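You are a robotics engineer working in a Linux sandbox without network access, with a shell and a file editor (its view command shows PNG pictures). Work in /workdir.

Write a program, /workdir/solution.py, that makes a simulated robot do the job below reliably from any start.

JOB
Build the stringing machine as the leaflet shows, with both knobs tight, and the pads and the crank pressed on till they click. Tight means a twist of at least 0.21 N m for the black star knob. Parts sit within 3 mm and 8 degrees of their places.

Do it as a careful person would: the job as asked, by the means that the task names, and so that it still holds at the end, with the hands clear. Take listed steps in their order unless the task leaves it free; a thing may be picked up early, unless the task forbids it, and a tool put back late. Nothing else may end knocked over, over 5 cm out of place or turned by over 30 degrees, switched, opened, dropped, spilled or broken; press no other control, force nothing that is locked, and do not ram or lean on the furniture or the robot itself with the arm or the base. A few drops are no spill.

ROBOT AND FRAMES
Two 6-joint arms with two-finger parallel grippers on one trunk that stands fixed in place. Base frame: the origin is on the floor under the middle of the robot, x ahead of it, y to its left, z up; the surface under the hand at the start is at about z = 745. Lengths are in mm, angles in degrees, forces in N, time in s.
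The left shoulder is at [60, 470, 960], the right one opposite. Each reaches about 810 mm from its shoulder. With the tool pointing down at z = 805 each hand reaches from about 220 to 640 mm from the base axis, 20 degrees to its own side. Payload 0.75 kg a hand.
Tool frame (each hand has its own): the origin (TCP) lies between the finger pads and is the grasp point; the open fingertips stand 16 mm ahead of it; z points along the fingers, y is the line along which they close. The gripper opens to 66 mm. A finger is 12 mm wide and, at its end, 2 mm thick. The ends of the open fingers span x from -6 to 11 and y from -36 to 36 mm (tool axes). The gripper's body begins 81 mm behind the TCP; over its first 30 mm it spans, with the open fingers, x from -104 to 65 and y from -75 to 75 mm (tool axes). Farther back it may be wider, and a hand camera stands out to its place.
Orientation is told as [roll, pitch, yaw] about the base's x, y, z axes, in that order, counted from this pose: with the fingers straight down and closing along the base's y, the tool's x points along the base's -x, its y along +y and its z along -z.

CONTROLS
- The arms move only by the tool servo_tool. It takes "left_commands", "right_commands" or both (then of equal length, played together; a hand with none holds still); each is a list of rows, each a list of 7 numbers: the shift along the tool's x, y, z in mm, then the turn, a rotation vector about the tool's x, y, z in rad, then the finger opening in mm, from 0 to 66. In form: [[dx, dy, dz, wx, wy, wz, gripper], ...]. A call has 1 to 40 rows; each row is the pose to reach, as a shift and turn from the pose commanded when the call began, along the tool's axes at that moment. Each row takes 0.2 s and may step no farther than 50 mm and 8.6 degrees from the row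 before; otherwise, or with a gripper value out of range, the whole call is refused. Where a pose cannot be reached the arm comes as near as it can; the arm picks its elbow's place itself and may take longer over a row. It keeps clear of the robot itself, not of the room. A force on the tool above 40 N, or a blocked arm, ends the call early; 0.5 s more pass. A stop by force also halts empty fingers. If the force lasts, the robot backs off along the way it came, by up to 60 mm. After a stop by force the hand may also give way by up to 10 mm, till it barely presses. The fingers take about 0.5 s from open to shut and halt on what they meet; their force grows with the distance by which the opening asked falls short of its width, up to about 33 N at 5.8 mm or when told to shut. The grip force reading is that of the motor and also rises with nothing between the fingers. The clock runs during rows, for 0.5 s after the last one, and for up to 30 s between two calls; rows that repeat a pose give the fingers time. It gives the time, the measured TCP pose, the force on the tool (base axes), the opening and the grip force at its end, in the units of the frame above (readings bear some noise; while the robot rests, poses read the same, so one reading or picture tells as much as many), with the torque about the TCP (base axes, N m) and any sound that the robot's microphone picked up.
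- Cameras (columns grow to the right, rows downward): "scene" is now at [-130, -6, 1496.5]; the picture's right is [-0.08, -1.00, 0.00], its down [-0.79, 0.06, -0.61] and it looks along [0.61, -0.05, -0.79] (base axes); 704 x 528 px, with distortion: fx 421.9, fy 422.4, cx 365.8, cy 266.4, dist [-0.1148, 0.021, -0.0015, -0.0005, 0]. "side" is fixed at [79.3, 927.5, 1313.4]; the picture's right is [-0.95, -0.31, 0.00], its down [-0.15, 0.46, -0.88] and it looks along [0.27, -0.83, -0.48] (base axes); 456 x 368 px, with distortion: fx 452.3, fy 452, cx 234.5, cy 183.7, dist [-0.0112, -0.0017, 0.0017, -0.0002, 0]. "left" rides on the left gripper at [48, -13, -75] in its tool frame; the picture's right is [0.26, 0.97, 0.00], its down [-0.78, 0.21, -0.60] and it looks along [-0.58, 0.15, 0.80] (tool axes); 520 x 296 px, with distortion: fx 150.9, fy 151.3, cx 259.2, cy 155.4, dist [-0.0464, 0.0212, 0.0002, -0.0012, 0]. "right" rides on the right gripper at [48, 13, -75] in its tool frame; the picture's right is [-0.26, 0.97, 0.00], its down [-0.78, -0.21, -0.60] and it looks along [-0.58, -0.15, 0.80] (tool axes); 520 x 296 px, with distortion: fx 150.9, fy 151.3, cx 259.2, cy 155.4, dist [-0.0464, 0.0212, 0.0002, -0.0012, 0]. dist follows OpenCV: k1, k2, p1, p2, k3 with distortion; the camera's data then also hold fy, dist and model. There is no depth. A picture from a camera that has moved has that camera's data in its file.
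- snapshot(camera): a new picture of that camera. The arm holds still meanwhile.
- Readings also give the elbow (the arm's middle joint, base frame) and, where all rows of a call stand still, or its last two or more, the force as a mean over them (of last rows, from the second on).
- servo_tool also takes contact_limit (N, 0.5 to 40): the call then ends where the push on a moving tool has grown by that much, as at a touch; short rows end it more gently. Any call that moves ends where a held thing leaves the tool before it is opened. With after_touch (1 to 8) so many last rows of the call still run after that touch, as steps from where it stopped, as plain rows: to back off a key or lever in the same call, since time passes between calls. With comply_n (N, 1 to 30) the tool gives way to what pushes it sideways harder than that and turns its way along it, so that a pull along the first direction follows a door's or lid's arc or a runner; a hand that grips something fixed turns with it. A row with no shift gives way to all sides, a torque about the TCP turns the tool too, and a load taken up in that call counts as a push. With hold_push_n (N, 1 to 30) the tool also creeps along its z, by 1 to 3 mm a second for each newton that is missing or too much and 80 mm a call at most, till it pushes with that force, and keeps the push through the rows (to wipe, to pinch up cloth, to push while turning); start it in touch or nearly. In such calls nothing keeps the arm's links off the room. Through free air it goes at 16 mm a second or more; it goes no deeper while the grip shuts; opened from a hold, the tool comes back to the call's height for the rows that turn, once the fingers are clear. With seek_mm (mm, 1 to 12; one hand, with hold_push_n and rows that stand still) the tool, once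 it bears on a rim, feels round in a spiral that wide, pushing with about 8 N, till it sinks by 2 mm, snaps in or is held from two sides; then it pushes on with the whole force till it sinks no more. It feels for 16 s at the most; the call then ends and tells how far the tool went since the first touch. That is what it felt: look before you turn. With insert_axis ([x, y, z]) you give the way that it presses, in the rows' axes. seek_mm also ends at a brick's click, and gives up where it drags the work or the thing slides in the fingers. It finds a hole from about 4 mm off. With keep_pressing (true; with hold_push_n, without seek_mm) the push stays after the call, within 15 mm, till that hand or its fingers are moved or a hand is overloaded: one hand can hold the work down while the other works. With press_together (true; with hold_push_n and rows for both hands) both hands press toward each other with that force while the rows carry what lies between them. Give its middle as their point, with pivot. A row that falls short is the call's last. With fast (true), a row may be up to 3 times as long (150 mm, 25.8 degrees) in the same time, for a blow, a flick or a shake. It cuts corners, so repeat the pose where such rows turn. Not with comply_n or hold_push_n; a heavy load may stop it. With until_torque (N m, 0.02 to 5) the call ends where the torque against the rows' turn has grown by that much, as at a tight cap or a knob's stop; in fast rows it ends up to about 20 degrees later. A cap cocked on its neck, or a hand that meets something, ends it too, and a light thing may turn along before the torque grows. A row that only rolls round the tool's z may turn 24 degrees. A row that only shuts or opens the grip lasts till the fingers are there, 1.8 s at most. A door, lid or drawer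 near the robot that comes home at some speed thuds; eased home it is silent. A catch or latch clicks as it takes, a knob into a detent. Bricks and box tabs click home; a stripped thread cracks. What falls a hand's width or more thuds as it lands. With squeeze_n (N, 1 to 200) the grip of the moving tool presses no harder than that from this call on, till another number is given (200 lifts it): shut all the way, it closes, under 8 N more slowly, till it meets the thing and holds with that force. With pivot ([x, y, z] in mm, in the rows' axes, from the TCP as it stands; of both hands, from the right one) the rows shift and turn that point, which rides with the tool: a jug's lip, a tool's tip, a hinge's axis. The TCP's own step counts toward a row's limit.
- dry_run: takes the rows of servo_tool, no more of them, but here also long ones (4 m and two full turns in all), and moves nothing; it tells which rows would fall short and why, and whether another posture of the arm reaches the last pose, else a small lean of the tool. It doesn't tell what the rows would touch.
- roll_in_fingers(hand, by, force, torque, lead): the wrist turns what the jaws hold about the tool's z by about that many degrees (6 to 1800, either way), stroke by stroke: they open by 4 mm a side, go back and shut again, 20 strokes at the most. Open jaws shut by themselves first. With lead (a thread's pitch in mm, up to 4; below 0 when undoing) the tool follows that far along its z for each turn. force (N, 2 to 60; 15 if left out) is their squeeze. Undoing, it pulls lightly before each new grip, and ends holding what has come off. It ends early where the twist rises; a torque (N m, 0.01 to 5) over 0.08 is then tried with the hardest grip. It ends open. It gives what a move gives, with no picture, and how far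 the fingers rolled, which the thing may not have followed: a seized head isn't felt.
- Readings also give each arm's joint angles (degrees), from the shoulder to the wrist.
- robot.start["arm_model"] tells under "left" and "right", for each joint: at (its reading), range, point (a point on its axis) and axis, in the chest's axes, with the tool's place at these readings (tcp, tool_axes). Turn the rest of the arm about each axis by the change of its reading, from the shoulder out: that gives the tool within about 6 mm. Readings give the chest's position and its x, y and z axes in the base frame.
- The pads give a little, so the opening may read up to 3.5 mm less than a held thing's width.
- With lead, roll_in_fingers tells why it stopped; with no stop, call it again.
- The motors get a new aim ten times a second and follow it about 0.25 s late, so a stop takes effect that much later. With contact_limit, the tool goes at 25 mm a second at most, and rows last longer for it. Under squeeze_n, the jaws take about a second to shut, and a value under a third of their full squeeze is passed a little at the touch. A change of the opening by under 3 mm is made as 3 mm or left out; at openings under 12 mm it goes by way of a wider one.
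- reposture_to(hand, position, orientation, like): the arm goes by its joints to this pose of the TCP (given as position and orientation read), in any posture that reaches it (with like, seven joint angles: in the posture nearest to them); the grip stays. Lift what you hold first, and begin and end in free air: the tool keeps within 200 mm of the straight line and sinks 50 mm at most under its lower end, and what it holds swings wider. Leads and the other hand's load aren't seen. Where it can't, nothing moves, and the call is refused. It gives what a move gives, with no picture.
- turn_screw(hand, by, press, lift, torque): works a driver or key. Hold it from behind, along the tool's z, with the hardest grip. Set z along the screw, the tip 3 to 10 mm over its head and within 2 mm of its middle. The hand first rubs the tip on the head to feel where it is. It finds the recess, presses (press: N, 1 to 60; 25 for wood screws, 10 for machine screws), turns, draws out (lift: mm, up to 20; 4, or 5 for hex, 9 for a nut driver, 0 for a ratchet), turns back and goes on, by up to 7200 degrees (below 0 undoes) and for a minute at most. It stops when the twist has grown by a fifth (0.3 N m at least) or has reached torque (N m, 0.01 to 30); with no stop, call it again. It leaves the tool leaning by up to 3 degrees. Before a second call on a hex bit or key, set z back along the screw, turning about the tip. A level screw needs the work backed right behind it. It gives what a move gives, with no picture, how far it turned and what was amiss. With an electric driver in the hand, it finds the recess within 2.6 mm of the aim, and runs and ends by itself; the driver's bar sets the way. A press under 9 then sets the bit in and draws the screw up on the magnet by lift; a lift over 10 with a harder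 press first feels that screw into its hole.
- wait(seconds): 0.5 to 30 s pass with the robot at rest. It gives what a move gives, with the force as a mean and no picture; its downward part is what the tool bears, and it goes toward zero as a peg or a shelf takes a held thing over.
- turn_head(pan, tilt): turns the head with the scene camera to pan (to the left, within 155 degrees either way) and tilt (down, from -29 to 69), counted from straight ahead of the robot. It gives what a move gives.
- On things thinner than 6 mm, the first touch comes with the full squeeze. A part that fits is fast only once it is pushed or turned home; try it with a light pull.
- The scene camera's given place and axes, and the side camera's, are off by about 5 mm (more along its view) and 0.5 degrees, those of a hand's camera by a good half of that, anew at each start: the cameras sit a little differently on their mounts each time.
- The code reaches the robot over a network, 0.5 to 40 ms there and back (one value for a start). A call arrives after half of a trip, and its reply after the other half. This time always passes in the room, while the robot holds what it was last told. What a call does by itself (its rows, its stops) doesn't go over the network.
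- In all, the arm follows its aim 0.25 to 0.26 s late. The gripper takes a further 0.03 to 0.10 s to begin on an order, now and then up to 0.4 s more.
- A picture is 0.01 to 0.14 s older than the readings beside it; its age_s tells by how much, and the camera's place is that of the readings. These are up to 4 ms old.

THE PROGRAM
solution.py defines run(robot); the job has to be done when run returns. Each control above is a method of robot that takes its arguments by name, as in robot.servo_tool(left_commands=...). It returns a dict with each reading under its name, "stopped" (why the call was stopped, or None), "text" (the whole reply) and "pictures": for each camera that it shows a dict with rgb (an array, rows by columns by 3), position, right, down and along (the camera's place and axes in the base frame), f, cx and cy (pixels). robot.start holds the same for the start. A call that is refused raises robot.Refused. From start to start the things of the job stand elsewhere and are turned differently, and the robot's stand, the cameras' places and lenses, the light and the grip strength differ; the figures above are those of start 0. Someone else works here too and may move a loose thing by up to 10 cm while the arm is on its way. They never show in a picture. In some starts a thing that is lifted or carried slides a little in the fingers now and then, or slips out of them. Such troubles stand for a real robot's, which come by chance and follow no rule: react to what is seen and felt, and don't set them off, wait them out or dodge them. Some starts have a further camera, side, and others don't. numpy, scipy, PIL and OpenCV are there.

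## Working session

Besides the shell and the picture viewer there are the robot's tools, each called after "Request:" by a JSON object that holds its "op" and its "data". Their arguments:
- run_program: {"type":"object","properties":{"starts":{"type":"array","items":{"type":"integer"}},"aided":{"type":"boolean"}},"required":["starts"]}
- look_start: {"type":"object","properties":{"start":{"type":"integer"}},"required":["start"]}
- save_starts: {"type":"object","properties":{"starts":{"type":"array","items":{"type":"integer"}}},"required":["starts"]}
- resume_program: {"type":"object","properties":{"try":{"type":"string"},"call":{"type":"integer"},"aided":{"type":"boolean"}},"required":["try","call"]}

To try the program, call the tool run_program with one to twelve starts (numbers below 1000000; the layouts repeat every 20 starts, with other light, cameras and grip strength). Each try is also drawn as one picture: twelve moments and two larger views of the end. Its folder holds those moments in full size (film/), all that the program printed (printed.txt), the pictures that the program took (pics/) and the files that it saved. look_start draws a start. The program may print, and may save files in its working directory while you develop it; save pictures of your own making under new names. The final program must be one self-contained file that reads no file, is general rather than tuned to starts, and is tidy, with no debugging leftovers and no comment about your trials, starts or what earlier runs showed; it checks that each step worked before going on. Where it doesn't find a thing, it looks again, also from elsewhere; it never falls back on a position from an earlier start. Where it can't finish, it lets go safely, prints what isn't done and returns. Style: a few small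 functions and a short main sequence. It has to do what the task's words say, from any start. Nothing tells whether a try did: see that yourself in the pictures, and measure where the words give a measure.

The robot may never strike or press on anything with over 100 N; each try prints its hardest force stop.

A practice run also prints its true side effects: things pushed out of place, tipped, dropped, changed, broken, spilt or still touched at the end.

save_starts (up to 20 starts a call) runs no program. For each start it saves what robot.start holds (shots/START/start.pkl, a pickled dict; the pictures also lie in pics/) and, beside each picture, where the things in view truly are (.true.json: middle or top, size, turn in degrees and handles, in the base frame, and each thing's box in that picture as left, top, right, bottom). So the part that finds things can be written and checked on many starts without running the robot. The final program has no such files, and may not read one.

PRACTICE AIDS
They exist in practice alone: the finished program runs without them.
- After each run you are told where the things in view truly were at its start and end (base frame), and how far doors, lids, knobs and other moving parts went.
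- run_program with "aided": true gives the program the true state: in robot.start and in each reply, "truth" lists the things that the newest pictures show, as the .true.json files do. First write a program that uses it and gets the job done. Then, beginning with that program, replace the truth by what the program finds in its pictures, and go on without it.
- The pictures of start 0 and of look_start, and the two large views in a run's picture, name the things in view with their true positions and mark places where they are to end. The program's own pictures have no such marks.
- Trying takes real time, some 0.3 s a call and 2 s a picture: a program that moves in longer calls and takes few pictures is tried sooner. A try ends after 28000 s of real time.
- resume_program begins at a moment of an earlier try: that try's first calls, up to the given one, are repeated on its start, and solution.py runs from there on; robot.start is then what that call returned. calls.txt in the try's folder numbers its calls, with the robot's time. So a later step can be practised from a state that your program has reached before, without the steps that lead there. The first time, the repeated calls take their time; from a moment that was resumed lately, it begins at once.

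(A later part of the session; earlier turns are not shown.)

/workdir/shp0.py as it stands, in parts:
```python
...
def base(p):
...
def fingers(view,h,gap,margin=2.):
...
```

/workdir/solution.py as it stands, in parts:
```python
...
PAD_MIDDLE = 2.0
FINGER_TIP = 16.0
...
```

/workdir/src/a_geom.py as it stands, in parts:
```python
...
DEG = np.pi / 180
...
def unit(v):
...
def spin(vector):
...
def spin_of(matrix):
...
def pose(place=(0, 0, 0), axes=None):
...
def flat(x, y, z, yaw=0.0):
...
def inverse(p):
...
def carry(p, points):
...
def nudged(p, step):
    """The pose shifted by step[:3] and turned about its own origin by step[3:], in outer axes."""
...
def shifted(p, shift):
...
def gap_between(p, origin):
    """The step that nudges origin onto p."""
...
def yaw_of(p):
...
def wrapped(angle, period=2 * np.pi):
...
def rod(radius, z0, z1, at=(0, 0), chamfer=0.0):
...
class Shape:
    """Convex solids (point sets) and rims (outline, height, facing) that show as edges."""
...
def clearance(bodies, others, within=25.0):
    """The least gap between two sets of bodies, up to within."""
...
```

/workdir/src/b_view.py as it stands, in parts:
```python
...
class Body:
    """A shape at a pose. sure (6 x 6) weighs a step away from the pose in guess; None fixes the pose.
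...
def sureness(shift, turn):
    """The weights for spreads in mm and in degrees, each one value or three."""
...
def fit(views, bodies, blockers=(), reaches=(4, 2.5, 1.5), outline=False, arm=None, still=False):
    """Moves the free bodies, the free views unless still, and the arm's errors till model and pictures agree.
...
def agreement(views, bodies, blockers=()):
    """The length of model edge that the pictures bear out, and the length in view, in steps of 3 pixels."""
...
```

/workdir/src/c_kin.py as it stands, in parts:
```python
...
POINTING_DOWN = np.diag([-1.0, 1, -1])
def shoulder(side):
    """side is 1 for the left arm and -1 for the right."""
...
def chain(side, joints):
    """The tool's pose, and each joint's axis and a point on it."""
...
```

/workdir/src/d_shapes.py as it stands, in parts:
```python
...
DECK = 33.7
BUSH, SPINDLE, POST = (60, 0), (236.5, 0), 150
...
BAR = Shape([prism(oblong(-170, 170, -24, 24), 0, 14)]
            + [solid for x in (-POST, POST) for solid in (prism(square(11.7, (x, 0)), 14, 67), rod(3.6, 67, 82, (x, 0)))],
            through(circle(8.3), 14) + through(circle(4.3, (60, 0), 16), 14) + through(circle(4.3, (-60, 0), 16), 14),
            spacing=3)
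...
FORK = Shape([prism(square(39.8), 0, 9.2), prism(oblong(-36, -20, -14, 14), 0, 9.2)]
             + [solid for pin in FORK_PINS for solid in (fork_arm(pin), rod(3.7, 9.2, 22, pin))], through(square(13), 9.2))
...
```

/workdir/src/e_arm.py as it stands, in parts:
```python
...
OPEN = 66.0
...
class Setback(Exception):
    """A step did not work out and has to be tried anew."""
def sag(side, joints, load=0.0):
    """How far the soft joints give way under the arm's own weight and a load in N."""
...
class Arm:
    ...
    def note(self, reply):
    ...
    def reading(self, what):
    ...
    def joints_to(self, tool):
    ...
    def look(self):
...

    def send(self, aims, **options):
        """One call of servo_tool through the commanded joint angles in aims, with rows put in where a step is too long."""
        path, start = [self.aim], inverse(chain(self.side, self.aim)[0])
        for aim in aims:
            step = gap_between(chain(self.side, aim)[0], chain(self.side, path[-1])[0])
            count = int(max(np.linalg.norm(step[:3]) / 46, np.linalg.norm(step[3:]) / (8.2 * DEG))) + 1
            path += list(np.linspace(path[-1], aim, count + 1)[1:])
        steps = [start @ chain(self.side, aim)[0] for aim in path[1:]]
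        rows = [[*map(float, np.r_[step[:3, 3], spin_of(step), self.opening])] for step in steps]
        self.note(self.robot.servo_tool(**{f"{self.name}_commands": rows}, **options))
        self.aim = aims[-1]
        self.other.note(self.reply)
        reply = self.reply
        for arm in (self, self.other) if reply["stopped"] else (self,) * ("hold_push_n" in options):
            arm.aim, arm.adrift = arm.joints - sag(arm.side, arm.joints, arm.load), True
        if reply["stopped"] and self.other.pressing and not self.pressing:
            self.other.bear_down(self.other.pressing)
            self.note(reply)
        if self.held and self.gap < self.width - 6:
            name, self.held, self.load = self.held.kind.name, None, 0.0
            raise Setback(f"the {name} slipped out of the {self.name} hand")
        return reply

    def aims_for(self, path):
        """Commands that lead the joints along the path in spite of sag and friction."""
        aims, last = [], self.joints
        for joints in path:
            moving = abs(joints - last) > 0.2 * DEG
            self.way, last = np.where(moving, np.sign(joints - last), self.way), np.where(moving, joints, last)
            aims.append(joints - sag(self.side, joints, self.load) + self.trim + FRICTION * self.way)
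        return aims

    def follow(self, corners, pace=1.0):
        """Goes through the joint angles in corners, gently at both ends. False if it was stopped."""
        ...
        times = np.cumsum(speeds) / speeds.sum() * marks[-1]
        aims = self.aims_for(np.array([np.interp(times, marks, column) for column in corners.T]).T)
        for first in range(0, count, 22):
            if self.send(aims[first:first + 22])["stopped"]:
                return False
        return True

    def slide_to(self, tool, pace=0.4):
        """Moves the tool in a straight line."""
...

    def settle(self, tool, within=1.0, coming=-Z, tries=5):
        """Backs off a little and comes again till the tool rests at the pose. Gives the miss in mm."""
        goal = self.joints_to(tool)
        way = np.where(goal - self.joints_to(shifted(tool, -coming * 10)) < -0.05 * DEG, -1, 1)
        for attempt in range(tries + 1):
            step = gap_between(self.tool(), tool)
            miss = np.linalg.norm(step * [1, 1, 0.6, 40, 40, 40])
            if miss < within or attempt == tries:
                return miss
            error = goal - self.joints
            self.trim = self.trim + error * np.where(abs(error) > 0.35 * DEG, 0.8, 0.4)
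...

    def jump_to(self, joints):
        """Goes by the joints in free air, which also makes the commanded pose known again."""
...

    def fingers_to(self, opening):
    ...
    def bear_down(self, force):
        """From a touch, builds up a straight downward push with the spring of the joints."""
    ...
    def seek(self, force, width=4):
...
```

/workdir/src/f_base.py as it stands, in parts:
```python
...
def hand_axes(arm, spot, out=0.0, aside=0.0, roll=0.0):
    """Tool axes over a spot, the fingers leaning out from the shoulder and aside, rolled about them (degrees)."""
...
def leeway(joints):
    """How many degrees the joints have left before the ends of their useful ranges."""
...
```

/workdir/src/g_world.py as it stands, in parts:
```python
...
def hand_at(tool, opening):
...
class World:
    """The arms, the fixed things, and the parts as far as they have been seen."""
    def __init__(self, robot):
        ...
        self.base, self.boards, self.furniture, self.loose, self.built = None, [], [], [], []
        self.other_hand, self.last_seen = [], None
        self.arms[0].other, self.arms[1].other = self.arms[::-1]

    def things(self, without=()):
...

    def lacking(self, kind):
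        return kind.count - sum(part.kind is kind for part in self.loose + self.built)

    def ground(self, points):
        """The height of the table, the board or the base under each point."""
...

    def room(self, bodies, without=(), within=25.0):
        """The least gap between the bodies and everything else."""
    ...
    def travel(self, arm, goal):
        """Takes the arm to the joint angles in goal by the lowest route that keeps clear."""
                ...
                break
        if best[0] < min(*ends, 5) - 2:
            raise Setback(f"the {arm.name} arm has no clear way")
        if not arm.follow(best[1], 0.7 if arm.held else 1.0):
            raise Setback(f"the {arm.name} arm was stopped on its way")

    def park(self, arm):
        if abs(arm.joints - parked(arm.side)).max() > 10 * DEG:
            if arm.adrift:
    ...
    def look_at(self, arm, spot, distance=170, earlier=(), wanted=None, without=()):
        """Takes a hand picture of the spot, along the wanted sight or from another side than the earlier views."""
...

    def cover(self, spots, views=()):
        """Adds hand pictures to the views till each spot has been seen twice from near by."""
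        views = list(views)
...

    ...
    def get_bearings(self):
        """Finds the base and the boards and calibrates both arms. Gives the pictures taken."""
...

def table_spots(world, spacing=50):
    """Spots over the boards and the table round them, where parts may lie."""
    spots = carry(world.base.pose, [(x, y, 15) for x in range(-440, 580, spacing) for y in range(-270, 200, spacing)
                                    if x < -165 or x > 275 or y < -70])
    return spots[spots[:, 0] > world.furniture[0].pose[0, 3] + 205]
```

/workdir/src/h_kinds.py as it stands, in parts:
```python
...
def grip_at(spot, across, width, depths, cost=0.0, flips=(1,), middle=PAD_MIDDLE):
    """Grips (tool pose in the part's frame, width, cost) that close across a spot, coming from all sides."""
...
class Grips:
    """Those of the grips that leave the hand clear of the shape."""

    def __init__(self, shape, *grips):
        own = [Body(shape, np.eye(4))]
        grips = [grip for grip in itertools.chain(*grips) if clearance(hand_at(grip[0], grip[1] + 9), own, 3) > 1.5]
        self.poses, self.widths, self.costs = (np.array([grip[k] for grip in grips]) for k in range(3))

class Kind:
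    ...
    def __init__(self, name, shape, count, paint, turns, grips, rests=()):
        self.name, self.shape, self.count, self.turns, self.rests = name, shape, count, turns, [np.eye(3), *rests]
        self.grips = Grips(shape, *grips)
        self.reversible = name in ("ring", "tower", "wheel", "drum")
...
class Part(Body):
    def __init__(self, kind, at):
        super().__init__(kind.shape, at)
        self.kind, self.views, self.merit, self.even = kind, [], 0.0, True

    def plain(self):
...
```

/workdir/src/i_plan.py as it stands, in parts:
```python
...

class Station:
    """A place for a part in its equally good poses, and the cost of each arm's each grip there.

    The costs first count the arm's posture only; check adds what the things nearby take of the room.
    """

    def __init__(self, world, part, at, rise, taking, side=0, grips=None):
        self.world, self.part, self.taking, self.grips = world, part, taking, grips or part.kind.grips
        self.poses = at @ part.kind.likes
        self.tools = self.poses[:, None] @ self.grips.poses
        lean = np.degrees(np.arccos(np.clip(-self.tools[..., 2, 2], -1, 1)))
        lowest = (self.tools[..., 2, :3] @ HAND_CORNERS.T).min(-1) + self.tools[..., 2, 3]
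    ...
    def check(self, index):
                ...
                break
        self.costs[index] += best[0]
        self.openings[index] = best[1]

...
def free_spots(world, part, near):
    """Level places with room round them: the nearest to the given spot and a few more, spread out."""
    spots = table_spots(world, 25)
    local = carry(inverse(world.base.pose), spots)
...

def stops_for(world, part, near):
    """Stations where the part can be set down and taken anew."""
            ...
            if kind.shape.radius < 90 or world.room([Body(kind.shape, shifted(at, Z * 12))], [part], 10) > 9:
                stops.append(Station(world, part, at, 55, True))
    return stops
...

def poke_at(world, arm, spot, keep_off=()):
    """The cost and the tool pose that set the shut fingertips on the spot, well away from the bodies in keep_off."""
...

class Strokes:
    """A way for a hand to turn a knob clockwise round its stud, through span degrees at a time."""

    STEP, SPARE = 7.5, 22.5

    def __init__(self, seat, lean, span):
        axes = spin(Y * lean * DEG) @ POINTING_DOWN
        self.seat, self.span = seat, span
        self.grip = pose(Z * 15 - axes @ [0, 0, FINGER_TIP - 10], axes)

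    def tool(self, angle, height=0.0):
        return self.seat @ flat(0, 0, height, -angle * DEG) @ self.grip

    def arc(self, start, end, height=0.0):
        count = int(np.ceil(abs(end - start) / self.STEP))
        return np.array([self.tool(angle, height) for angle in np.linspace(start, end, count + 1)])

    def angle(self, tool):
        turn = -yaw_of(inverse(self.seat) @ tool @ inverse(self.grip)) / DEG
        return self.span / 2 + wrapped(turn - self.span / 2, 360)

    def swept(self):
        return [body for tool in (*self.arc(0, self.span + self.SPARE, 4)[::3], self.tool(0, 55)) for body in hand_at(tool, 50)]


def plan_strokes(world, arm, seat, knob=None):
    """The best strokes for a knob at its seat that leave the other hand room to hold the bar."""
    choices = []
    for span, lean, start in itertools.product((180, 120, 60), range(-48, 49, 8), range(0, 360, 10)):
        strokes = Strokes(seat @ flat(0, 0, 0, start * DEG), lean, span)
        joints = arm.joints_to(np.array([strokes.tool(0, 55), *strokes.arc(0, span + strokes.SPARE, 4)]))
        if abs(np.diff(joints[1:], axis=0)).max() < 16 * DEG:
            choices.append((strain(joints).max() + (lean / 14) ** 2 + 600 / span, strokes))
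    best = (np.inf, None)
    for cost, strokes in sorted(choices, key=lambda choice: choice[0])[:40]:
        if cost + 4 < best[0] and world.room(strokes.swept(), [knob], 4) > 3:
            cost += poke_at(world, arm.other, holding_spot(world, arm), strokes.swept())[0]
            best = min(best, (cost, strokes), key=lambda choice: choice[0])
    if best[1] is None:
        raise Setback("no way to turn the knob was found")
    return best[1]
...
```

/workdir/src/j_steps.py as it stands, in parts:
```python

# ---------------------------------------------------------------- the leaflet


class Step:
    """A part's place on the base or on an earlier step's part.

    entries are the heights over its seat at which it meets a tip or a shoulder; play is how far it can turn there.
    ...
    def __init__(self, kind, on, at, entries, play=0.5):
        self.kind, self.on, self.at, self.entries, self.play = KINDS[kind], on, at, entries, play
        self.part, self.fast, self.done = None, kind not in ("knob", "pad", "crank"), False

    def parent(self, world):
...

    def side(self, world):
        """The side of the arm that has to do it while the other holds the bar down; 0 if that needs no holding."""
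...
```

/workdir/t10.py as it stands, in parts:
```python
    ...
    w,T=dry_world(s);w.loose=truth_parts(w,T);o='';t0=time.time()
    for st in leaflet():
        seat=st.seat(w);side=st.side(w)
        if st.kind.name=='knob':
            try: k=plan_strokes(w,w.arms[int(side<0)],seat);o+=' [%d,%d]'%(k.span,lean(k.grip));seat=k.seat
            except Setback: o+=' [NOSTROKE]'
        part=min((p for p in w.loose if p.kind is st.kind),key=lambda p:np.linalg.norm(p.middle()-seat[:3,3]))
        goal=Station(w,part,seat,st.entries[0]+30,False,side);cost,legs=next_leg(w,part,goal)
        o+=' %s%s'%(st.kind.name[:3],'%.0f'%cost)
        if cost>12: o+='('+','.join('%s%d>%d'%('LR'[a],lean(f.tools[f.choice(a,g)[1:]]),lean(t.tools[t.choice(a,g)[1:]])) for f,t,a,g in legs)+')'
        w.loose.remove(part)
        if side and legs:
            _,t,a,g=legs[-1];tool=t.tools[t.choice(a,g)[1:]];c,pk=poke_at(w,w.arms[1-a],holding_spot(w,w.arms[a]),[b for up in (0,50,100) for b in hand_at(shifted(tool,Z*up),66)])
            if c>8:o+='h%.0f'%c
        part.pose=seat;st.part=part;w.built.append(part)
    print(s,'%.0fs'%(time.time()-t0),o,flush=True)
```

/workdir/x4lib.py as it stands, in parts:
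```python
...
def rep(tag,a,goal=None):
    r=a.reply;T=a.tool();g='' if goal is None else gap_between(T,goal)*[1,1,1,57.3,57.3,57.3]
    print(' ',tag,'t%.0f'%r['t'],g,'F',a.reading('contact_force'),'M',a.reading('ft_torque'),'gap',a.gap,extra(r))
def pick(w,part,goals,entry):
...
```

```bash
cd /workdir && cp -r src src_bak2 && python3 - <<'EOF'
import re
p='src/i_plan.py';s=open(p).read()
s=s.replace('''    The costs first count the arm's posture only; check adds what the things nearby take of the room.
    """

    def __init__(self, world, part, at, rise, taking, side=0, grips=None):
        self.world, self.part, self.taking, self.grips = world, part, taking, grips or part.kind.grips
''','''    The costs first count the arm's posture only; check adds what the things nearby take of the room.
    beside holds the other hand, if that will be near.
    """

    def __init__(self, world, part, at, rise, taking, side=0, beside=(), grips=None):
        self.world, self.part, self.taking, self.beside = world, part, taking, beside
        self.grips = grips or part.kind.grips
''')
s=s.replace('''        self.costs[index] += best[0]
''','''        self.costs[index] += best[0] + crowding([b for up in (0, 50) for b in hand_at(backed_off(tool, up), 50)], self.beside)
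''')
s=s.replace('''class Station:''','''def crowding(hand, other_hand):
    apart = clearance(hand, other_hand, 55)
    return (55 - apart) ** 2 / 200 if apart > 18 else np.inf


class Station:''')
i=s.index('def poke_at');j=s.index('class Strokes')
s=s[:i]+'''def drawn_back(tool, by):
    """The tool raised and drawn back along its fingers."""
    return shifted(tool, by * unit(Z - tool[:3, 2]))


def poke_at(world, arm, spot, keep_off=(), without=()):
    """The cost and the tool pose that set the shut fingertips on the spot, well away from the bodies in keep_off."""
    choices, best = [], (np.inf, None)
    for out, aside, roll in itertools.product(range(-6, 67, 6), range(-40, 41, 10), range(-165, 166, 30)):
        axes = hand_axes(arm, spot, out, aside, roll)
        tips = np.array([[x, y, FINGER_TIP] for x in (1, 10.5) for y in (2, -2)]) @ axes.T
        tool = pose(spot - tips[tips[:, 2] < tips[:, 2].min() + 1].mean(0), axes)
        cost = strain(arm.joints_to(np.array([tool, drawn_back(tool, 40)]))).max()
        choices.append((cost + (np.arccos(-axes[2, 2]) / (25 * DEG)) ** 2, tool))
    for cost, tool in sorted(choices, key=lambda choice: choice[0]):
        if cost >= best[0]:
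            break
        housing, *fingers = hand_at(shifted(tool, Z * 5), 0)
        wide = world.room([housing], without, 25)
        if wide > 10 and world.room(fingers, without, 5) > 3.5:
            cost += (25 - wide) ** 2 / 40 + (40 - clearance([housing, *fingers], keep_off, 40)) ** 2 / 200
            best = min(best, (cost, tool), key=lambda choice: choice[0])
    return best


def holding_pose(world, arm, work):
    """Where the arm can hold the bar down so that it doesn't tip while the other hand presses at work, or None."""
    beyond_pin = carry(inverse(world.base.pose), work)[0] > 0
    spots = [(-22, 0, DECK + 26)] if beyond_pin else [(*BUSH, DECK + 45.7), (34, 0, DECK + 26)]
    for spot in carry(world.base.pose, spots):
        tool = poke_at(world, arm, spot, [Body(WORK_ROOM, pose(work))])[1]
        if tool is not None:
            return tool
    return None


'''+s[j:]
i=s.index('class Strokes')
s=s[:i]+'''class Strokes:
    """A way for a hand to turn a knob clockwise round its stud, through span degrees at a time."""

    STEP, SPARE, OPENING = 6.0, 18.0, 48.0

    def __init__(self, seat, lean, span):
        axes = spin(Y * lean * DEG) @ POINTING_DOWN
        self.seat, self.span = seat, span
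        self.grip = pose(Z * (15 + abs(lean) / 24) - axes @ [PAD_MIDDLE, 0, FINGER_TIP - 9], axes)

    def tool(self, angle, height):
        return self.seat @ flat(0, 0, height, -angle * DEG) @ self.grip

    def arc(self, start, end, height):
        count = int(np.ceil(abs(end - start) / self.STEP))
        return np.array([self.tool(angle, height) for angle in np.linspace(start, end, count + 1)])

    def angle(self, tool):
        turn = -yaw_of(inverse(self.seat) @ tool @ inverse(self.grip)) / DEG
        return self.span / 2 + wrapped(turn - self.span / 2, 360)

    def swept(self):
        tools = (*self.arc(0, self.span + self.SPARE, 0)[::3], self.tool(0, 45))
        return [body for tool in tools for body in hand_at(tool, self.OPENING)]


def plan_strokes(world, arm, knob, seat, beside):
    """The best strokes for a knob at its seat that keep clear of the other hand beside it."""
    choices = []
    for span, lean, start in itertools.product((180, 120, 60), range(-48, 49, 8), range(0, 360, 10)):
        strokes = Strokes(seat @ flat(0, 0, 0, start * DEG), lean, span)
        joints = arm.joints_to(np.array([strokes.tool(0, 45), *strokes.arc(0, span + strokes.SPARE, 8)]))
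        if abs(np.diff(joints[1:], axis=0)).max() < 14 * DEG:
            choices.append((strain(joints).max() + (lean / 14) ** 2 + 600 / span, strokes))
    best = (np.inf, None)
    for cost, strokes in sorted(choices, key=lambda choice: choice[0]):
        if cost + 1 >= best[0]:
            break
        if world.room(strokes.swept(), [knob], 3) > 2:
            best = min(best, (cost + crowding(strokes.swept(), beside), strokes), key=lambda choice: choice[0])
    if best[1] is None:
        raise Setback("no way to turn the knob was found")
    return best[1]
'''
open(p,'w').write(s)
p='src/d_shapes.py';s=open(p).read()
s+='WORK_ROOM = Shape([rod(30, 0, 90), rod(85, 90, 260)], spacing=20)\n'
open(p,'w').write(s)
p='t10.py';s=open(p).read()
i=s.index('    for st in leaflet()')
s=s[:i]+'''    for st in leaflet():
        seat=st.seat(w);side=st.side(w);beside=[];h=''
        if side:
            hold=holding_pose(w,w.arms[int(side>0)],seat[:3,3])
            if hold is None: h='NOH'
            else:
                beside=hand_at(hold,0)
                if lean(hold)>35: h='h%d'%lean(hold)
        part=max((p for p in w.loose if p.kind is st.kind),key=lambda p:p.middle()[1]*side)
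        goal=Station(w,part,seat,st.entries[0]+22,False,side,beside);cost,legs=next_leg(w,part,goal)
        o+=' %s%s'%(st.kind.name[:3],'%.0f'%cost)
        if cost>18: o+='('+','.join('%s%d>%d'%('LR'[a],lean(f.tools[f.choice(a,g)[1:]]),lean(t.tools[t.choice(a,g)[1:]])) for f,t,a,g in legs)+')'
        w.loose.remove(part);o+=h
        part.pose=seat;st.part=part;w.built.append(part)
        if st.kind.name=='knob':
            try: k=plan_strokes(w,w.arms[int(side<0)],part,seat,beside);o+='[%d,%d]'%(k.span,lean(k.grip))
            except Setback: o+='[NOSTROKE]'
    print(s,'%.0fs'%(time.time()-t0),o,flush=True)
'''
open(p,'w').write(s)
EOF
export OMP_NUM_THREADS=1; (python3 t10.py 0 1 2 3 4 5 6 7 8 9 > o1.txt 2>&1 &) ; python3 t10.py 10 11 12 13 14 15 16 17 18 19 > o2.txt 2>&1; sleep 45; cat o1.txt o2.txt
```

```text
0 10s  rin1 bar3 pin3 tow1 tow1 for1 for1 kno26(L10>10,L39>49)[180,0] kno1[180,7] pad1 pad3 pad0 pad1 whe0 dru0 cra1
1 5s  rin3 bar6 pin6 tow0 tow1 for3 for4 kno0[180,0] kno1[120,7] pad11 pad5 pad2 pad0 whe0 dru0 cra1
2 6s  rin4 bar8 pin7 tow1 tow1 for2 for3 kno0[180,0] kno1[120,7] pad11 pad5 pad2 pad0 whe0 dru0 cra25(R39>50,R0>0)
3 10s  rin1 bar1 pin3 tow0h43 tow7 for1h43 for17 kno0h36[180,0] kno5[60,32] pad3 pad16 pad1 pad1 whe2 dru1 cra31(R39>50,R10>9)
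4 7s  rin10 bar12 pin30(L50>40,R40>49) tow18 tow1NOH forinf() for15NOH kno8[NOSTROKE] kno1NOH[180,0] pad0NOH pad5NOH pad47(L50>39,L30>59) pad6 whe0 dru0 cra26(R39>50,R0>0)
5 9s  rin8 bar1 pin15 tow2 tow1 for1 for0 kno1[120,7] kno1[180,7] pad2 pad1 pad3 pad2 whe0 dru0 cra33(R47>59,R0>0)
6 6s  rin3 bar6 pin6 tow0 tow1 for1 for1 kno0[180,0] kno1[120,7] pad11 pad4 pad11 pad0 whe0 dru0 cra42(R9>10,R39>50,R0>0)
7 8s  rin2 bar2 pin3 tow1 tow2 for0 for2 kno1[180,0] kno1[120,7] padinf() pad19(R10>10,R39>50) pad1 pad0 whe0 dru0 cra25(R39>50,R0>0)
8 8s  rin2 bar2 pin2 tow0 tow1 for6 for1 kno2[180,0] kno2[120,7] pad23(R30>29,R39>50) pad4 pad0 pad0 whe0 dru0 cra25(R39>50,R0>0)
9 7s  rin1 bar2 pin12 tow1 tow2 for1 for3 kno0[180,0] kno1[120,15] pad2 pad7 pad1 pad1 whe0 dru0 cra1
10 9s  rin3 bar7 pin7 tow1 tow1 for2 for1 kno1[180,7] kno1[180,7] pad3 pad1 pad2 pad13 whe0 dru0 cra25(R39>50,R0>0)
11 7s  rin3 bar6 pin5 tow0h36 tow5 for14h36 for5 kno1[180,0] kno3[60,24] pad2 pad20(R30>59) pad2 pad0 whe1 dru1 cra2
12 8s  rin6 bar5 pin11 tow1 tow1 for8 for1 kno1[180,7] kno0[180,0] pad2 pad2 pad3 pad1 whe0 dru0 cra25(R39>50,R0>0)
13 9s  rin4 bar14 pin9 tow3 tow1 for2 for1 kno1[180,7] kno1[180,7] pad3 pad11 pad2 pad1 whe0 dru0 cra1
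14 8s  rin11 bar2 pin19(L50>49) tow2 tow1h36 for2 for2 kno1[120,15] kno0h36[180,0] pad2h36 pad1h36 pad6 pad1 whe0 dru0 cra42(R0>0,R39>50,R0>0)
15 10s  rin0 bar1 pin2 tow0h36 tow4 for6h36 for4 kno0[180,0] kno2[60,24] pad19(R10>10,R39>49) pad20(R9>9,R39>49) pad19(L10>10,L39>50) pad1 whe1 dru1 cra26(R39>50,R10>9)
16 8s  rin3 bar7 pin6 tow1 tow1 for1 for1 kno1[180,7] kno1[180,7] pad12 pad12 pad1 pad1 whe0 dru0 cra25(R39>50,R0>0)
17 8s  rin3 bar6 pin6 tow1 tow1 for3 for1 kno0[180,0] kno1[180,0] pad10 pad19(R10>10,R39>50) pad2 pad10 whe0 dru0 cra1
18 8s  rin3 bar4 pin5 tow1 tow1 for8 for1 kno0[180,0] kno1[180,0] pad3 pad4 pad2 pad0 whe0 dru0 cra1
19 10s  rin4 bar6 pin9 tow1 tow1 for1 for0 kno1[180,7] kno1[180,7] pad3 pad1 pad20(L10>10,L39>50) pad1 whe0 dru0 cra29(R39>50,R0>0)
```

```bash
cd /workdir && python3 - <<'EOF'
p='src/e_arm.py';s=open(p).read()
i=s.index('    def send(self');j=s.index('    def aims_for')
s=s[:i]+'''    def send(self, aims, **options):
        """Commands the joint angles in aims one after the other, with rows put in where a step is too long."""
        path = [self.aim]
        for aim in aims:
            step = gap_between(chain(self.side, aim)[0], chain(self.side, path[-1])[0])
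            count = int(max(np.linalg.norm(step[:3]) / 44, np.linalg.norm(step[3:]) / (8 * DEG))) + 1
            path += list(np.linspace(path[-1], aim, count + 1)[1:])
        for first in range(1, len(path), 40):
            stopped = self.play(path[first:first + 40], options)
            if stopped:
                break
        if self.held and self.gap < self.width - 6:
            name, self.held, self.load = self.held.kind.name, None, 0.0
            raise Setback(f"the {name} slipped out of the {self.name} hand")
        return not stopped

    def play(self, aims, options):
        """One call of servo_tool. A stop takes the commands of both arms back to where the arms are."""
        steps = [inverse(chain(self.side, self.aim)[0]) @ chain(self.side, aim)[0] for aim in aims]
        rows = [[*map(float, np.r_[step[:3, 3], spin_of(step), self.opening])] for step in steps]
        reply = self.robot.servo_tool(**{f"{self.name}_commands": rows}, **options)
        self.aim = aims[-1]
        for arm in (self, self.other):
            arm.note(reply)
            if reply["stopped"] or (arm is self and "hold_push_n" in options):
                arm.aim, arm.adrift = arm.joints - sag(arm.side, arm.joints, arm.load), True
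        if reply["stopped"] and self.other.pressing and not self.pressing:
            self.other.bear_down(self.other.pressing)
            self.note(reply)
        return reply["stopped"]

'''+s[j:]
s=s.replace('''        aims = self.aims_for(np.array([np.interp(times, marks, column) for column in corners.T]).T)
        for first in range(0, count, 22):
            if self.send(aims[first:first + 22])["stopped"]:
                return False
        return True
''','''        return self.send(self.aims_for(np.array([np.interp(times, marks, column) for column in corners.T]).T))
''')
s=s.replace('''    def settle(self, tool, within=1.0, coming=-Z, tries=5):
        """Backs off a little and comes again till the tool rests at the pose. Gives the miss in mm."""
        goal = self.joints_to(tool)
        way = np.where(goal - self.joints_to(shifted(tool, -coming * 10)) < -0.05 * DEG, -1, 1)
        for attempt in range(tries + 1):
            step = gap_between(self.tool(), tool)
            miss = np.linalg.norm(step * [1, 1, 0.6, 40, 40, 40])
            if miss < within or attempt == tries:
                return miss
''','''    def settle(self, tool, within=1.0):
        """Backs off a little and comes again from above till the tool rests at the pose."""
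        goal = self.joints_to(tool)
        way = np.where(goal - self.joints_to(shifted(tool, Z * 10)) < -0.05 * DEG, -1, 1)
        for _ in range(6):
            if np.linalg.norm(gap_between(self.tool(), tool) * [1, 1, 0.6, 40, 40, 40]) < within:
                return
''')
s=s.replace('''    def jump_to(self, joints):''','''    def above(self, tool):
        """How far the tool is over the pose."""
        return self.tool()[2, 3] - tool[2, 3]

    def jump_to(self, joints):''')
open(p,'w').write(s)

p='src/g_world.py';s=open(p).read()
s=s.replace('''        self.other_hand, self.last_seen = [], None
''','''        self.other_hand, self.last_seen = [], None
''')
s=s.replace('''        if best[0] < min(*ends, 5) - 2:
''','''        if best[0] < min(ends[0] - 2, 3):
''')
s=s.replace('''            raise Setback(f"the {arm.name} arm was stopped on its way")
''','''            raise Setback(f"the {arm.name} arm was stopped on its way")
        if abs(arm.joints - goal).max() > 2.5 * DEG:
            arm.jump_to(goal)
''')
s=s.replace('''    def lacking(self, kind):
''','''    def nearer_arm(self, spot):
        return min(self.arms, key=lambda arm: np.linalg.norm(spot - shoulder(arm.side)))

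    def lacking(self, kind):
''')
s=s.replace('''    def cover(self, spots, views=()):
''','''    def look_round(self, part, sights=(None, None)):
        """Close pictures of a part from several sides."""
        arm, views = self.nearer_arm(part.middle()), []
        arm.opening = OPEN
        for wanted in sights:
            with contextlib.suppress(Setback):
                views.append(self.look_at(arm, part.middle(), 150 + min(part.shape.radius, 80), views, wanted, [part]))
        return views

    def measure(self, views, without=(), held=()):
        """Sets the views and the built parts right by each other."""
        for view in views:
            view.sure = sureness(0.7, 0.15)
            view.blockers += self.other_hand
        fit(views, self.things([*self.loose, *without]), [*self.loose, *without, *held], (4, 2.5, 1.5))

    def cover(self, spots, views=()):
''')
open(p,'w').write(s)

p='src/h_kinds.py';s=open(p).read()
s=s.replace('''        self.kind, self.views, self.merit, self.even = kind, [], 0.0, True
''','''        self.kind, self.views, self.merit, self.even, self.inspected = kind, [], 0.0, True, False
''')
open(p,'w').write(s)

p='src/j_steps.py';s=open(p).read()
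s=s.replace('''        self.part, self.fast, self.done = None, kind not in ("knob", "pad", "crank"), False
''','''        self.clicks, self.screws = kind in ("pad", "crank"), kind == "knob"
        self.part, self.fast, self.done = None, False, False
''')
open(p,'w').write(s)
EOF
cat > src/k_hands.py <<'EOF'


# ---------------------------------------------------------------- taking and setting down


def search(world, spots, views=(), floors=FLOORS):
    find_parts(world, world.cover(spots, views), spots, floors)


def search_for_missing(world):
    """Looks for missing parts round the place where one was last seen, and then all over the table."""
    spots = table_spots(world, True)
    for radius in (130, 260, np.inf):
        near = np.linalg.norm((spots - world.last_seen)[:, :2], axis=1) < radius
        if world.missing() and near.any():
            search(world, spots[near])


def inspect(world, part):
    """Refits a loose part to close pictures, those of a lying pad along its bore; forgets it if it isn't there."""
    bore = part.pose[:3, 2]
    sights = (unit(bore - 0.7 * Z), unit(-bore - 0.7 * Z), -Z) if part.kind.name == "pad" and abs(bore[2]) < 0.7 else [None] * 3
    views = world.look_round(part, sights)
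    world.loose.remove(part)
    world.last_seen = part.middle()
    seen = improved(world, part, views) if views else part
    if seen.merit < 0.4:
        raise Setback(f"the {part.kind.name} is no longer where it was")
    part.pose, part.merit, part.even, part.inspected = seen.pose, seen.merit, seen.even, True
    world.loose.append(part)


def sight(world, arm, step=None):
    """Measures how the part lies in the hand. Gives the step from where the arm takes its tool to be to where it is."""
    part, view = arm.held, arm.look()
    world.measure([view], held=[Body(part.shape, view.tool @ arm.in_hand, margin=3)])
    tool = view.pose @ inverse(arm.mount())
    axes, tries = np.kron(np.eye(2), tool[:3, :3]), []
    for slid in (0, -4, 4, -8, 8):
        body = Body(part.shape, shifted(tool @ arm.in_hand, Z * slid), axes @ sureness([2, 0.8, 2], [0.7, 4, 0.7]) @ axes.T)
        fit([view], [body], (), (4, 2.5, 1.5), still=True)
        tries.append((np.divide(*agreement([view], [body])) - (0.06 if slid else 0), body.pose))
    arm.in_hand = inverse(tool) @ max(tries, key=lambda t: t[0])[1]
    return tool @ inverse(view.tool)


def take(world, arm, source, index):
    """Takes and lifts a loose part. False if a look from above asks for a closer look and a new plan."""
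    part, grip, width = source.part, source.grips.poses[index[2]], source.grips.widths[index[2]]
    part.pose, arm.opening = source.poses[index[1]], source.openings[index]
    world.travel(arm, arm.joints_to(backed_off(part.pose @ grip, 60)))
    view = arm.look()
    seen = Part(part.kind, part.pose)
    seen.sure = sureness([2, 2, 0.05], [0.05, 0.05, 3]) if part.even else sureness(1, 2)
    fit([view], [seen], world.things([part]), (3, 2, 1.5), still=True)
    world.loose.remove(part)
    there = merit(world, seen, [view])
    world.loose.append(part)
    if there < (0.15 if part.inspected else 0.4):
        part.inspected, part.merit = False, 0.0
        return False
    part.pose, world.last_seen = seen.pose, seen.middle()
    tool = part.pose @ grip
    start = backed_off(tool, np.clip(carry(part.pose, part.shape.corners)[:, 2].max() - tool[2, 3] + 22, 10, 30))
    world.loose.remove(part)
    arm.slide_to(start)
    arm.settle(start, 1.2)
    if not arm.slide_to(tool, 0.25) or arm.above(tool) > 3.5:
        raise Setback(f"the fingers didn't get down to the {part.kind.name}")
    arm.fingers_to(0)
    if not width - 5 < arm.gap < width + 4.5:
        raise Setback(f"the fingers closed to {arm.gap:.0f} mm on the {part.kind.name}")
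    off = gap_between(inverse(arm.tool()) @ part.pose, inverse(grip))
    arm.held, arm.in_hand, arm.width = part, nudged(inverse(grip), off * [1, 0, 1, 0, 1, 0]), arm.gap
    arm.load = 10.0 if part.kind.name == "bar" else 0.0
    arm.slide_to(shifted(arm.tool(), Z * 55))
    return True


def hover(world, arm, place, height):
    """Brings the held part to rest at a height over its place, which is a function as that place is measured anew.

    Gives the tool pose that has the part in its place.
    """
    world.travel(arm, arm.joints_to(shifted(place() @ inverse(arm.in_hand), Z * (height + 16))))
    world.last_seen = place()[:3, 3]
    tool = inverse(sight(world, arm)) @ place() @ inverse(arm.in_hand)
    if leeway(arm.joints_to(tool)) < -4 or world.room(hand_at(tool, arm.gap)[:1], (), 3) < 2:
        raise Setback(f"the {arm.held.kind.name} has shifted too far in the hand")
    arm.slide_to(shifted(tool, Z * (height + 5)))
    arm.settle(shifted(tool, Z * height), 0.9)
    return tool


def let_go(arm, rise):
    part, arm.held, arm.load = arm.held, None, 0.0
    arm.fingers_to(min(arm.width + 11, OPEN))
    arm.slide_to(backed_off(arm.tool(), rise))
    return part


def put(world, arm, at):
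    tool = hover(world, arm, lambda: at, 18)
    arm.slide_to(shifted(tool, -Z * 1.5), 0.2)
    part = let_go(arm, 45)
    part.pose, part.merit, part.even, part.inspected = at, 0.0, True, False
    world.loose.append(part)


def put_aside(world, arm):
    """Sets what the hand holds on the nearest free spot that suits the way it is held."""
    grips = Grips(arm.held.shape, [(inverse(arm.in_hand), arm.width + 2, 0.0)], -np.inf)
    stops = stops_for(world, arm.held, arm.tool()[:3, 3], side=arm.side, grips=grips)
    for stop in sorted(stops, key=lambda stop: stop.costs.min()):
        with contextlib.suppress(Setback):
            return put(world, arm, stop.poses[stop.best()[1]])
    raise Setback("there is no place to set the part down")


def fetch(world, kind, side, goal_for, before_last):
    """Takes a part of the kind in a grip that suits its goal, setting it down on the way where that is needed.

    Gives the arm and the pose that the part is to have.
    """
    parts = sorted((part for part in world.loose if part.kind is kind), key=lambda part: -side * part.middle()[1])
    for _ in range(10):
        if not parts:
            break
        part = parts[0]
        if not (part.plain() or part.inspected):
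            inspect(world, part)
        goal = goal_for(part)
        legs = next_leg(world, part, goal)[1]
        if not legs:
            parts.pop(0)
            continue
        source, target, hand, grip = legs[0]
        arm, at = world.arms[hand], target.poses[target.choice(hand, grip)[1]]
        before_last(target is goal)
        if take(world, arm, source, source.choice(hand, grip)):
            if target is goal:
                return arm, at
            put(world, arm, at)
    raise Setback(f"no {kind.name} could be taken")


def touch(world, arm, tool):
    """Sets the shut fingertips down at the pose."""
    arm.opening = 0.0
    world.travel(arm, arm.joints_to(drawn_back(tool, 40)))
    arm.slide_to(shifted(tool, Z * 12))
    arm.settle(shifted(tool, Z * 7), 1.5)
    arm.slide_to(shifted(tool, -Z * 2), 0.2)


def hold_down(world, arm, tool):
    if tool is not None and not arm.pressing:
        touch(world, arm, tool)
        arm.pressing, world.other_hand = 20.0, hand_at(arm.tool(), 0)
        arm.bear_down(arm.pressing)


def let_up(world):
    for arm in world.arms:
        if arm.pressing:
            arm.slide_to(shifted(arm.tool(), Z * 12), 0.25)
            arm.pressing, world.other_hand = 0.0, []
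            arm.slide_to(drawn_back(arm.tool(), 30))
EOF
cat > src/l_build.py <<'EOF'


# ---------------------------------------------------------------- building


def helping(world, step):
    """The arm that holds the bar down during a step, its pose for that if it has one, and its hand there."""
    side = step.side(world)
    arm = world.arms[int(side > 0)]
    tool = holding_pose(world, arm, step.seat(world)[:3, 3]) if side else None
    return arm, tool, [] if tool is None else hand_at(tool, 0)


def lower(arm, tool, step):
    """Lowers the held part past each of the step's entries, feeling for the way where it catches."""
    for entry in step.entries:
        if arm.above(tool) > entry - 3:
            arm.slide_to(shifted(tool, Z * (entry - 7)), 0.15)
        if arm.above(tool) > entry - 3:
            arm.seek(6)
            if arm.above(tool) > entry - 3:
                return False
            tool = pose(np.r_[arm.tool()[:2, 3], tool[2, 3]], tool[:3, :3])
    if not step.screws:
        arm.slide_to(shifted(tool, -Z), 0.18)
    return step.screws or arm.above(tool) < (5 if step.clicks else 2.5)


def press(arm, limit):
    """Pushes down harder and harder till something clicks, and takes the push off again."""
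    start = arm.aim
    while not arm.clicked and arm.reading("contact_force")[2] < limit and abs(arm.aim - start).max() < 8 * DEG:
        if not arm.bear_down(3):
            break
    arm.follow([arm.joints], 0.2)
    return arm.clicked


def mount(world, step):
    """Fetches a part and sets it in the step's place."""
    helper, holding, beside = helping(world, step)
    side, seat, top = step.side(world), step.seat(world), step.entries[0]
    arm, at = fetch(world, step.kind, side, lambda part: Station(world, part, seat, top + 22, False, side, beside),
                    lambda last: hold_down(world, helper, holding) if last else let_up(world))
    like, arm.clicked = inverse(seat) @ at, False
    for _ in range(3):
        tool = hover(world, arm, lambda: step.seat(world) @ like, top + 6)
        if lower(arm, tool, step):
            break
        arm.slide_to(shifted(arm.tool(), Z * (top + 16 - arm.above(tool))), 0.25)
    else:
        raise Setback(f"the {step.kind.name} doesn't go on")
    step.fast = press(arm, 30) if step.clicks else not step.screws
    step.hold(world, let_go(arm, top + 22), like if step.screws else np.eye(4))
    let_up(world)


def gauge(world, step):
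    """Looks at the step's place and gives the part's height over its seat; raises Setback if it isn't there."""
    part = step.part
    views = world.look_round(part)
    world.measure(views, [part])
    world.built.remove(part)
    tries = []
    for height, turn in itertools.product((0, 3.5, 7.5, *step.entries), (0, 20, 40) if step.screws else (0,)):
        trial = Part(step.kind, step.seat(world) @ flat(0, 0, height, turn * DEG))
        trial.sure = sureness([0.7, 0.7, 3], [1, 1, step.play])
        fit(views, [trial], world.things(), (3, 2, 1.5), still=True)
        tries.append((merit(world, trial, views) - height / 400, trial.pose))
    share, part.pose = max(tries, key=lambda t: t[0])
    world.last_seen, found = part.middle(), inverse(step.seat(world)) @ part.pose
    if share < 0.25:
        step.part = None
        raise Setback(f"the {step.kind.name} isn't in its place")
    step.hold(world, part, flat(0, 0, found[2, 3] * (found[2, 3] > 1.5), yaw_of(found) * step.screws), part.pose)
    return found[2, 3]


def push_home(world, step):
    """Presses the part down with the shut fingertips."""
    part, side = step.part, step.side(world)
    helper, holding, beside = helping(world, step)
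    spot = carry(part.pose, [8 * (step.kind.name == "crank"), 0, part.shape.hulls[0][:, 2].max()])
    arm = helper.other if side else world.nearer_arm(spot)
    tool = poke_at(world, arm, spot, beside)[1]
    if tool is None:
        raise Setback(f"no hand can press the {step.kind.name}")
    hold_down(world, helper, holding)
    arm.clicked = False
    touch(world, arm, tool)
    step.fast |= press(arm, 35 if step.clicks else 16)
    arm.slide_to(drawn_back(arm.tool(), 35))
    let_up(world)


def tighten(arm, strokes, height):
    """Turns on in small steps from where the knob began to resist. Tells if the twist rose enough."""
    start, gap = strokes.angle(arm.tool()), arm.gap
    for angle in np.arange(start, start + strokes.SPARE, 1.5):
        step = arm.joints_to(strokes.tool(angle + 1.5, height)) - arm.joints_to(strokes.tool(angle, height))
        arm.send([arm.aim + step] * 2)
        twist = arm.reading("ft_torque")[2]
        if (twist > TIGHT and angle > start + 4) or (twist > 0.45 and arm.gap > gap + 1.2):
            return True
    return False


def screw_down(world, step, height):
    """Turns the knob down stroke by stroke till it is tight."""
    helper, holding, beside = helping(world, step)
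    arm, knob = helper.other, step.part
    strokes = plan_strokes(world, arm, knob, step.seat(world), beside)
    hold_down(world, helper, holding)
    arm.opening = strokes.OPENING
    world.travel(arm, arm.joints_to(strokes.tool(0, 45)))
    view = arm.look()
    world.measure([view])
    strokes.seat = shifted(strokes.seat, (view.guess @ inverse(view.pose) @ step.seat(world) - strokes.seat)[:3, 3])
    arm.slide_to(strokes.tool(0, height))
    for _ in range(int((height / PITCH + 2) * 360 / strokes.span)):
        arm.settle(strokes.tool(0, height), 1.5)
        arm.fingers_to(0)
        if not 22 < arm.gap < 35:
            raise Setback("the fingers missed the knob")
        turned = arm.send(arm.aims_for(arm.joints_to(strokes.arc(0, strokes.span, height - 1.5)[1:])), until_torque=0.25)
        step.fast = not turned and tighten(arm, strokes, height)
        angle = strokes.angle(arm.tool())
        height = max(height - PITCH * angle / 360, 0)
        arm.fingers_to(strokes.OPENING)
        if step.fast:
            break
        if arm.adrift:
            arm.jump_to(arm.joints)
        arm.follow(arm.joints_to(strokes.arc(angle, 0, height + 1)), 1.3)
    arm.slide_to(shifted(arm.tool(), Z * 35))
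    let_up(world)


def recover(world):
    """Frees both hands and finds what has gone missing."""
    for arm in world.arms:
        if not (arm.held or arm.pressing) and world.room(hand_at(arm.tool(), arm.gap), world.boards, 15) < 15 or arm.tool()[2, 3] < 810:
            arm.fingers_to(arm.opening if arm.held else min(max(arm.opening, arm.gap + 9), OPEN))
            arm.slide_to(backed_off(arm.tool(), 45))
    let_up(world)
    for arm in world.arms:
        if arm.held:
            put_aside(world, arm)
    search_for_missing(world)


def persist(world, action, *arguments):
    """Repeats an action, recovering from each setback, till it tells that it has worked."""
    troubled = False
    for _ in range(10):
        try:
            if troubled:
                recover(world)
            troubled = False
            if action(world, *arguments):
                return True
        except (Setback, world.robot.Refused) as trouble:
            print(f"trying again: {trouble}")
            troubled = True
    return False


def advance(world, step):
    """Does what a step still needs. True once the part is seen in its place and is fast."""
    if step.part is None:
        mount(world, step)
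    height = gauge(world, step)
    if step.fast and height < (2.5 if step.clicks or step.screws else 1.5):
        return True
    if step.screws and height < 11:
        screw_down(world, step, height)
    elif step.kind.name in ("pin", "pad", "crank") and height < step.entries[0] - 3:
        push_home(world, step)
    else:
        step.take_back(world)
    return False


def straighten(world, steps):
    """Takes the play out of the bar's heading by closing the fingers round it, or round a fork's tail."""
    bar, forks = steps[1], [step.part for step in steps if step.kind.name == "fork" and step.part]
    gauge(world, bar)
    error = bar.seat(world) @ inverse(bar.part.pose)
    if abs(yaw_of(error)) < 0.45 * DEG:
        return True
    grips = Grips(FORK, grip_at((-29, 0, 4.6), Y, 28, (4,))) if forks else Grips(BAR, grip_at((110, 0, 7), Y, 48, (4,), 0, BOTH))
    stations = [Station(world, part, error @ part.pose, 40, True, grips=grips) for part in forks or [bar.part]]
    station = min(stations, key=lambda station: station.costs.min())
    index = station.best()
    arm, tool = world.arms[index[0]], station.tools[index[1:]]
    arm.opening = min(grips.widths[index[2]] + 20, OPEN)
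    world.travel(arm, arm.joints_to(shifted(tool, Z * 40)))
    view = arm.look()
    world.measure([view])
    tool = view.guess @ inverse(view.pose) @ tool
    arm.slide_to(tool, 0.25)
    arm.settle(tool, 0.7)
    arm.fingers_to(grips.widths[index[2]] - 1)
    arm.fingers_to(min(grips.widths[index[2]] + 20, OPEN))
    arm.slide_to(shifted(arm.tool(), Z * 40))
    return False


def survey(world):
    views = world.get_bearings()
    world.last_seen = world.base.pose[:3, 3]
    search(world, table_spots(world), views, FLOORS[:2])
    search_for_missing(world)


def build(world, steps):
    for step in steps:
        if step.kind.name == "pin":
            persist(world, straighten, steps)
        step.done = persist(world, advance, step)
        if not step.done:
            return
    persist(world, straighten, steps)
    steps[2].done = persist(world, advance, steps[2])


def run(robot):
    world, steps = World(robot), leaflet()
    try:
        survey(world)
        build(world, steps)
    except (Setback, robot.Refused) as trouble:
        print(f"giving up: {trouble}")
    for arm in world.arms:
        world.park(arm)
    undone = [step.kind.name for step in steps if not step.done]
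    print(f"not done: {', '.join(undone)}" if undone else "the stringing machine is built")
EOF
python3 - <<'EOF'
p='/workdir/src/j_steps.py';s=open(p).read()
s=s.replace('''    def side(self, world):''','''    def hold(self, world, part, offset, seen=None):
        """Counts the part as built, at an offset from its seat."""
        self.part, part.parent, part.guess = part, self.parent(world), self.at @ offset
        part.pose = self.seat(world) @ offset if seen is None else seen
        part.sure = sureness([0.5, 0.5, 0.05], [0.05, 0.05, self.play])
        world.built.append(part)

    def take_back(self, world):
        """Counts the part as a loose one again."""
        part, self.part = self.part, None
        part.parent, part.sure, part.even, part.inspected = None, None, False, True
        world.built.remove(part)
        world.loose.append(part)

    def side(self, world):''')
s=s.replace('''# ---------------------------------------------------------------- the leaflet

''','''# ---------------------------------------------------------------- the leaflet

PITCH = 1.25
TIGHT = 0.62  # N m as read, of which up to 0.2 are the joints' friction

''')
open(p,'w').write(s)
p='/workdir/src/h_kinds.py';s=open(p).read()
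s=s.replace('''    def __init__(self, shape, *grips):
        own = [Body(shape, np.eye(4))]
        grips = [grip for grip in itertools.chain(*grips) if clearance(hand_at(grip[0], grip[1] + 9), own, 3) > 1.5]
''','''    def __init__(self, shape, grips, room=1.5):
        own = [Body(shape, np.eye(4))]
        grips = [grip for grip in grips if clearance(hand_at(grip[0], grip[1] + 9), own, 3) > room]
''').replace("self.grips = Grips(shape, *grips)","self.grips = Grips(shape, itertools.chain(*grips))")
open(p,'w').write(s)
p='/workdir/src/i_plan.py';s=open(p).read()
s=s.replace("def stops_for(world, part, near):","def stops_for(world, part, near, **options):").replace("stops.append(Station(world, part, at, 55, True))","stops.append(Station(world, part, at, 55, True, **options))")
s=s.replace("spots = table_spots(world, 25)","spots = table_spots(world, spacing=25)")
open(p,'w').write(s)
p='/workdir/src/g_world.py';s=open(p).read()
s=s.replace('''def table_spots(world, spacing=50):
    """Spots over the boards and the table round them, where parts may lie."""''','''def table_spots(world, deck=False, spacing=50):
    """Spots over the boards, the table round them and, if asked, the machine's deck, where parts may lie."""''').replace("if x < -165 or x > 275 or y < -70])","if x < -165 or x > 275 or y < (150 if deck else -70)])")
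s=s.replace('''    def ground(self, points):''','''    def missing(self):
        return [kind for kind in KINDS.values() if self.lacking(kind) and len(kind.grips.poses)]

    def ground(self, points):''')
open(p,'w').write(s)
p='/workdir/src/k_hands.py';s=open(p).read()
s=s.replace("def sight(world, arm, step=None):","def sight(world, arm):")
open(p,'w').write(s)
EOF
cat lib.py
```

```text
import glob,os
for _f in sorted(glob.glob('/workdir/src/*.py')): exec(compile(open(_f).read(),_f,'exec'))
import pickle,time
np.set_printoptions(precision=2,suppress=True,linewidth=170)
```

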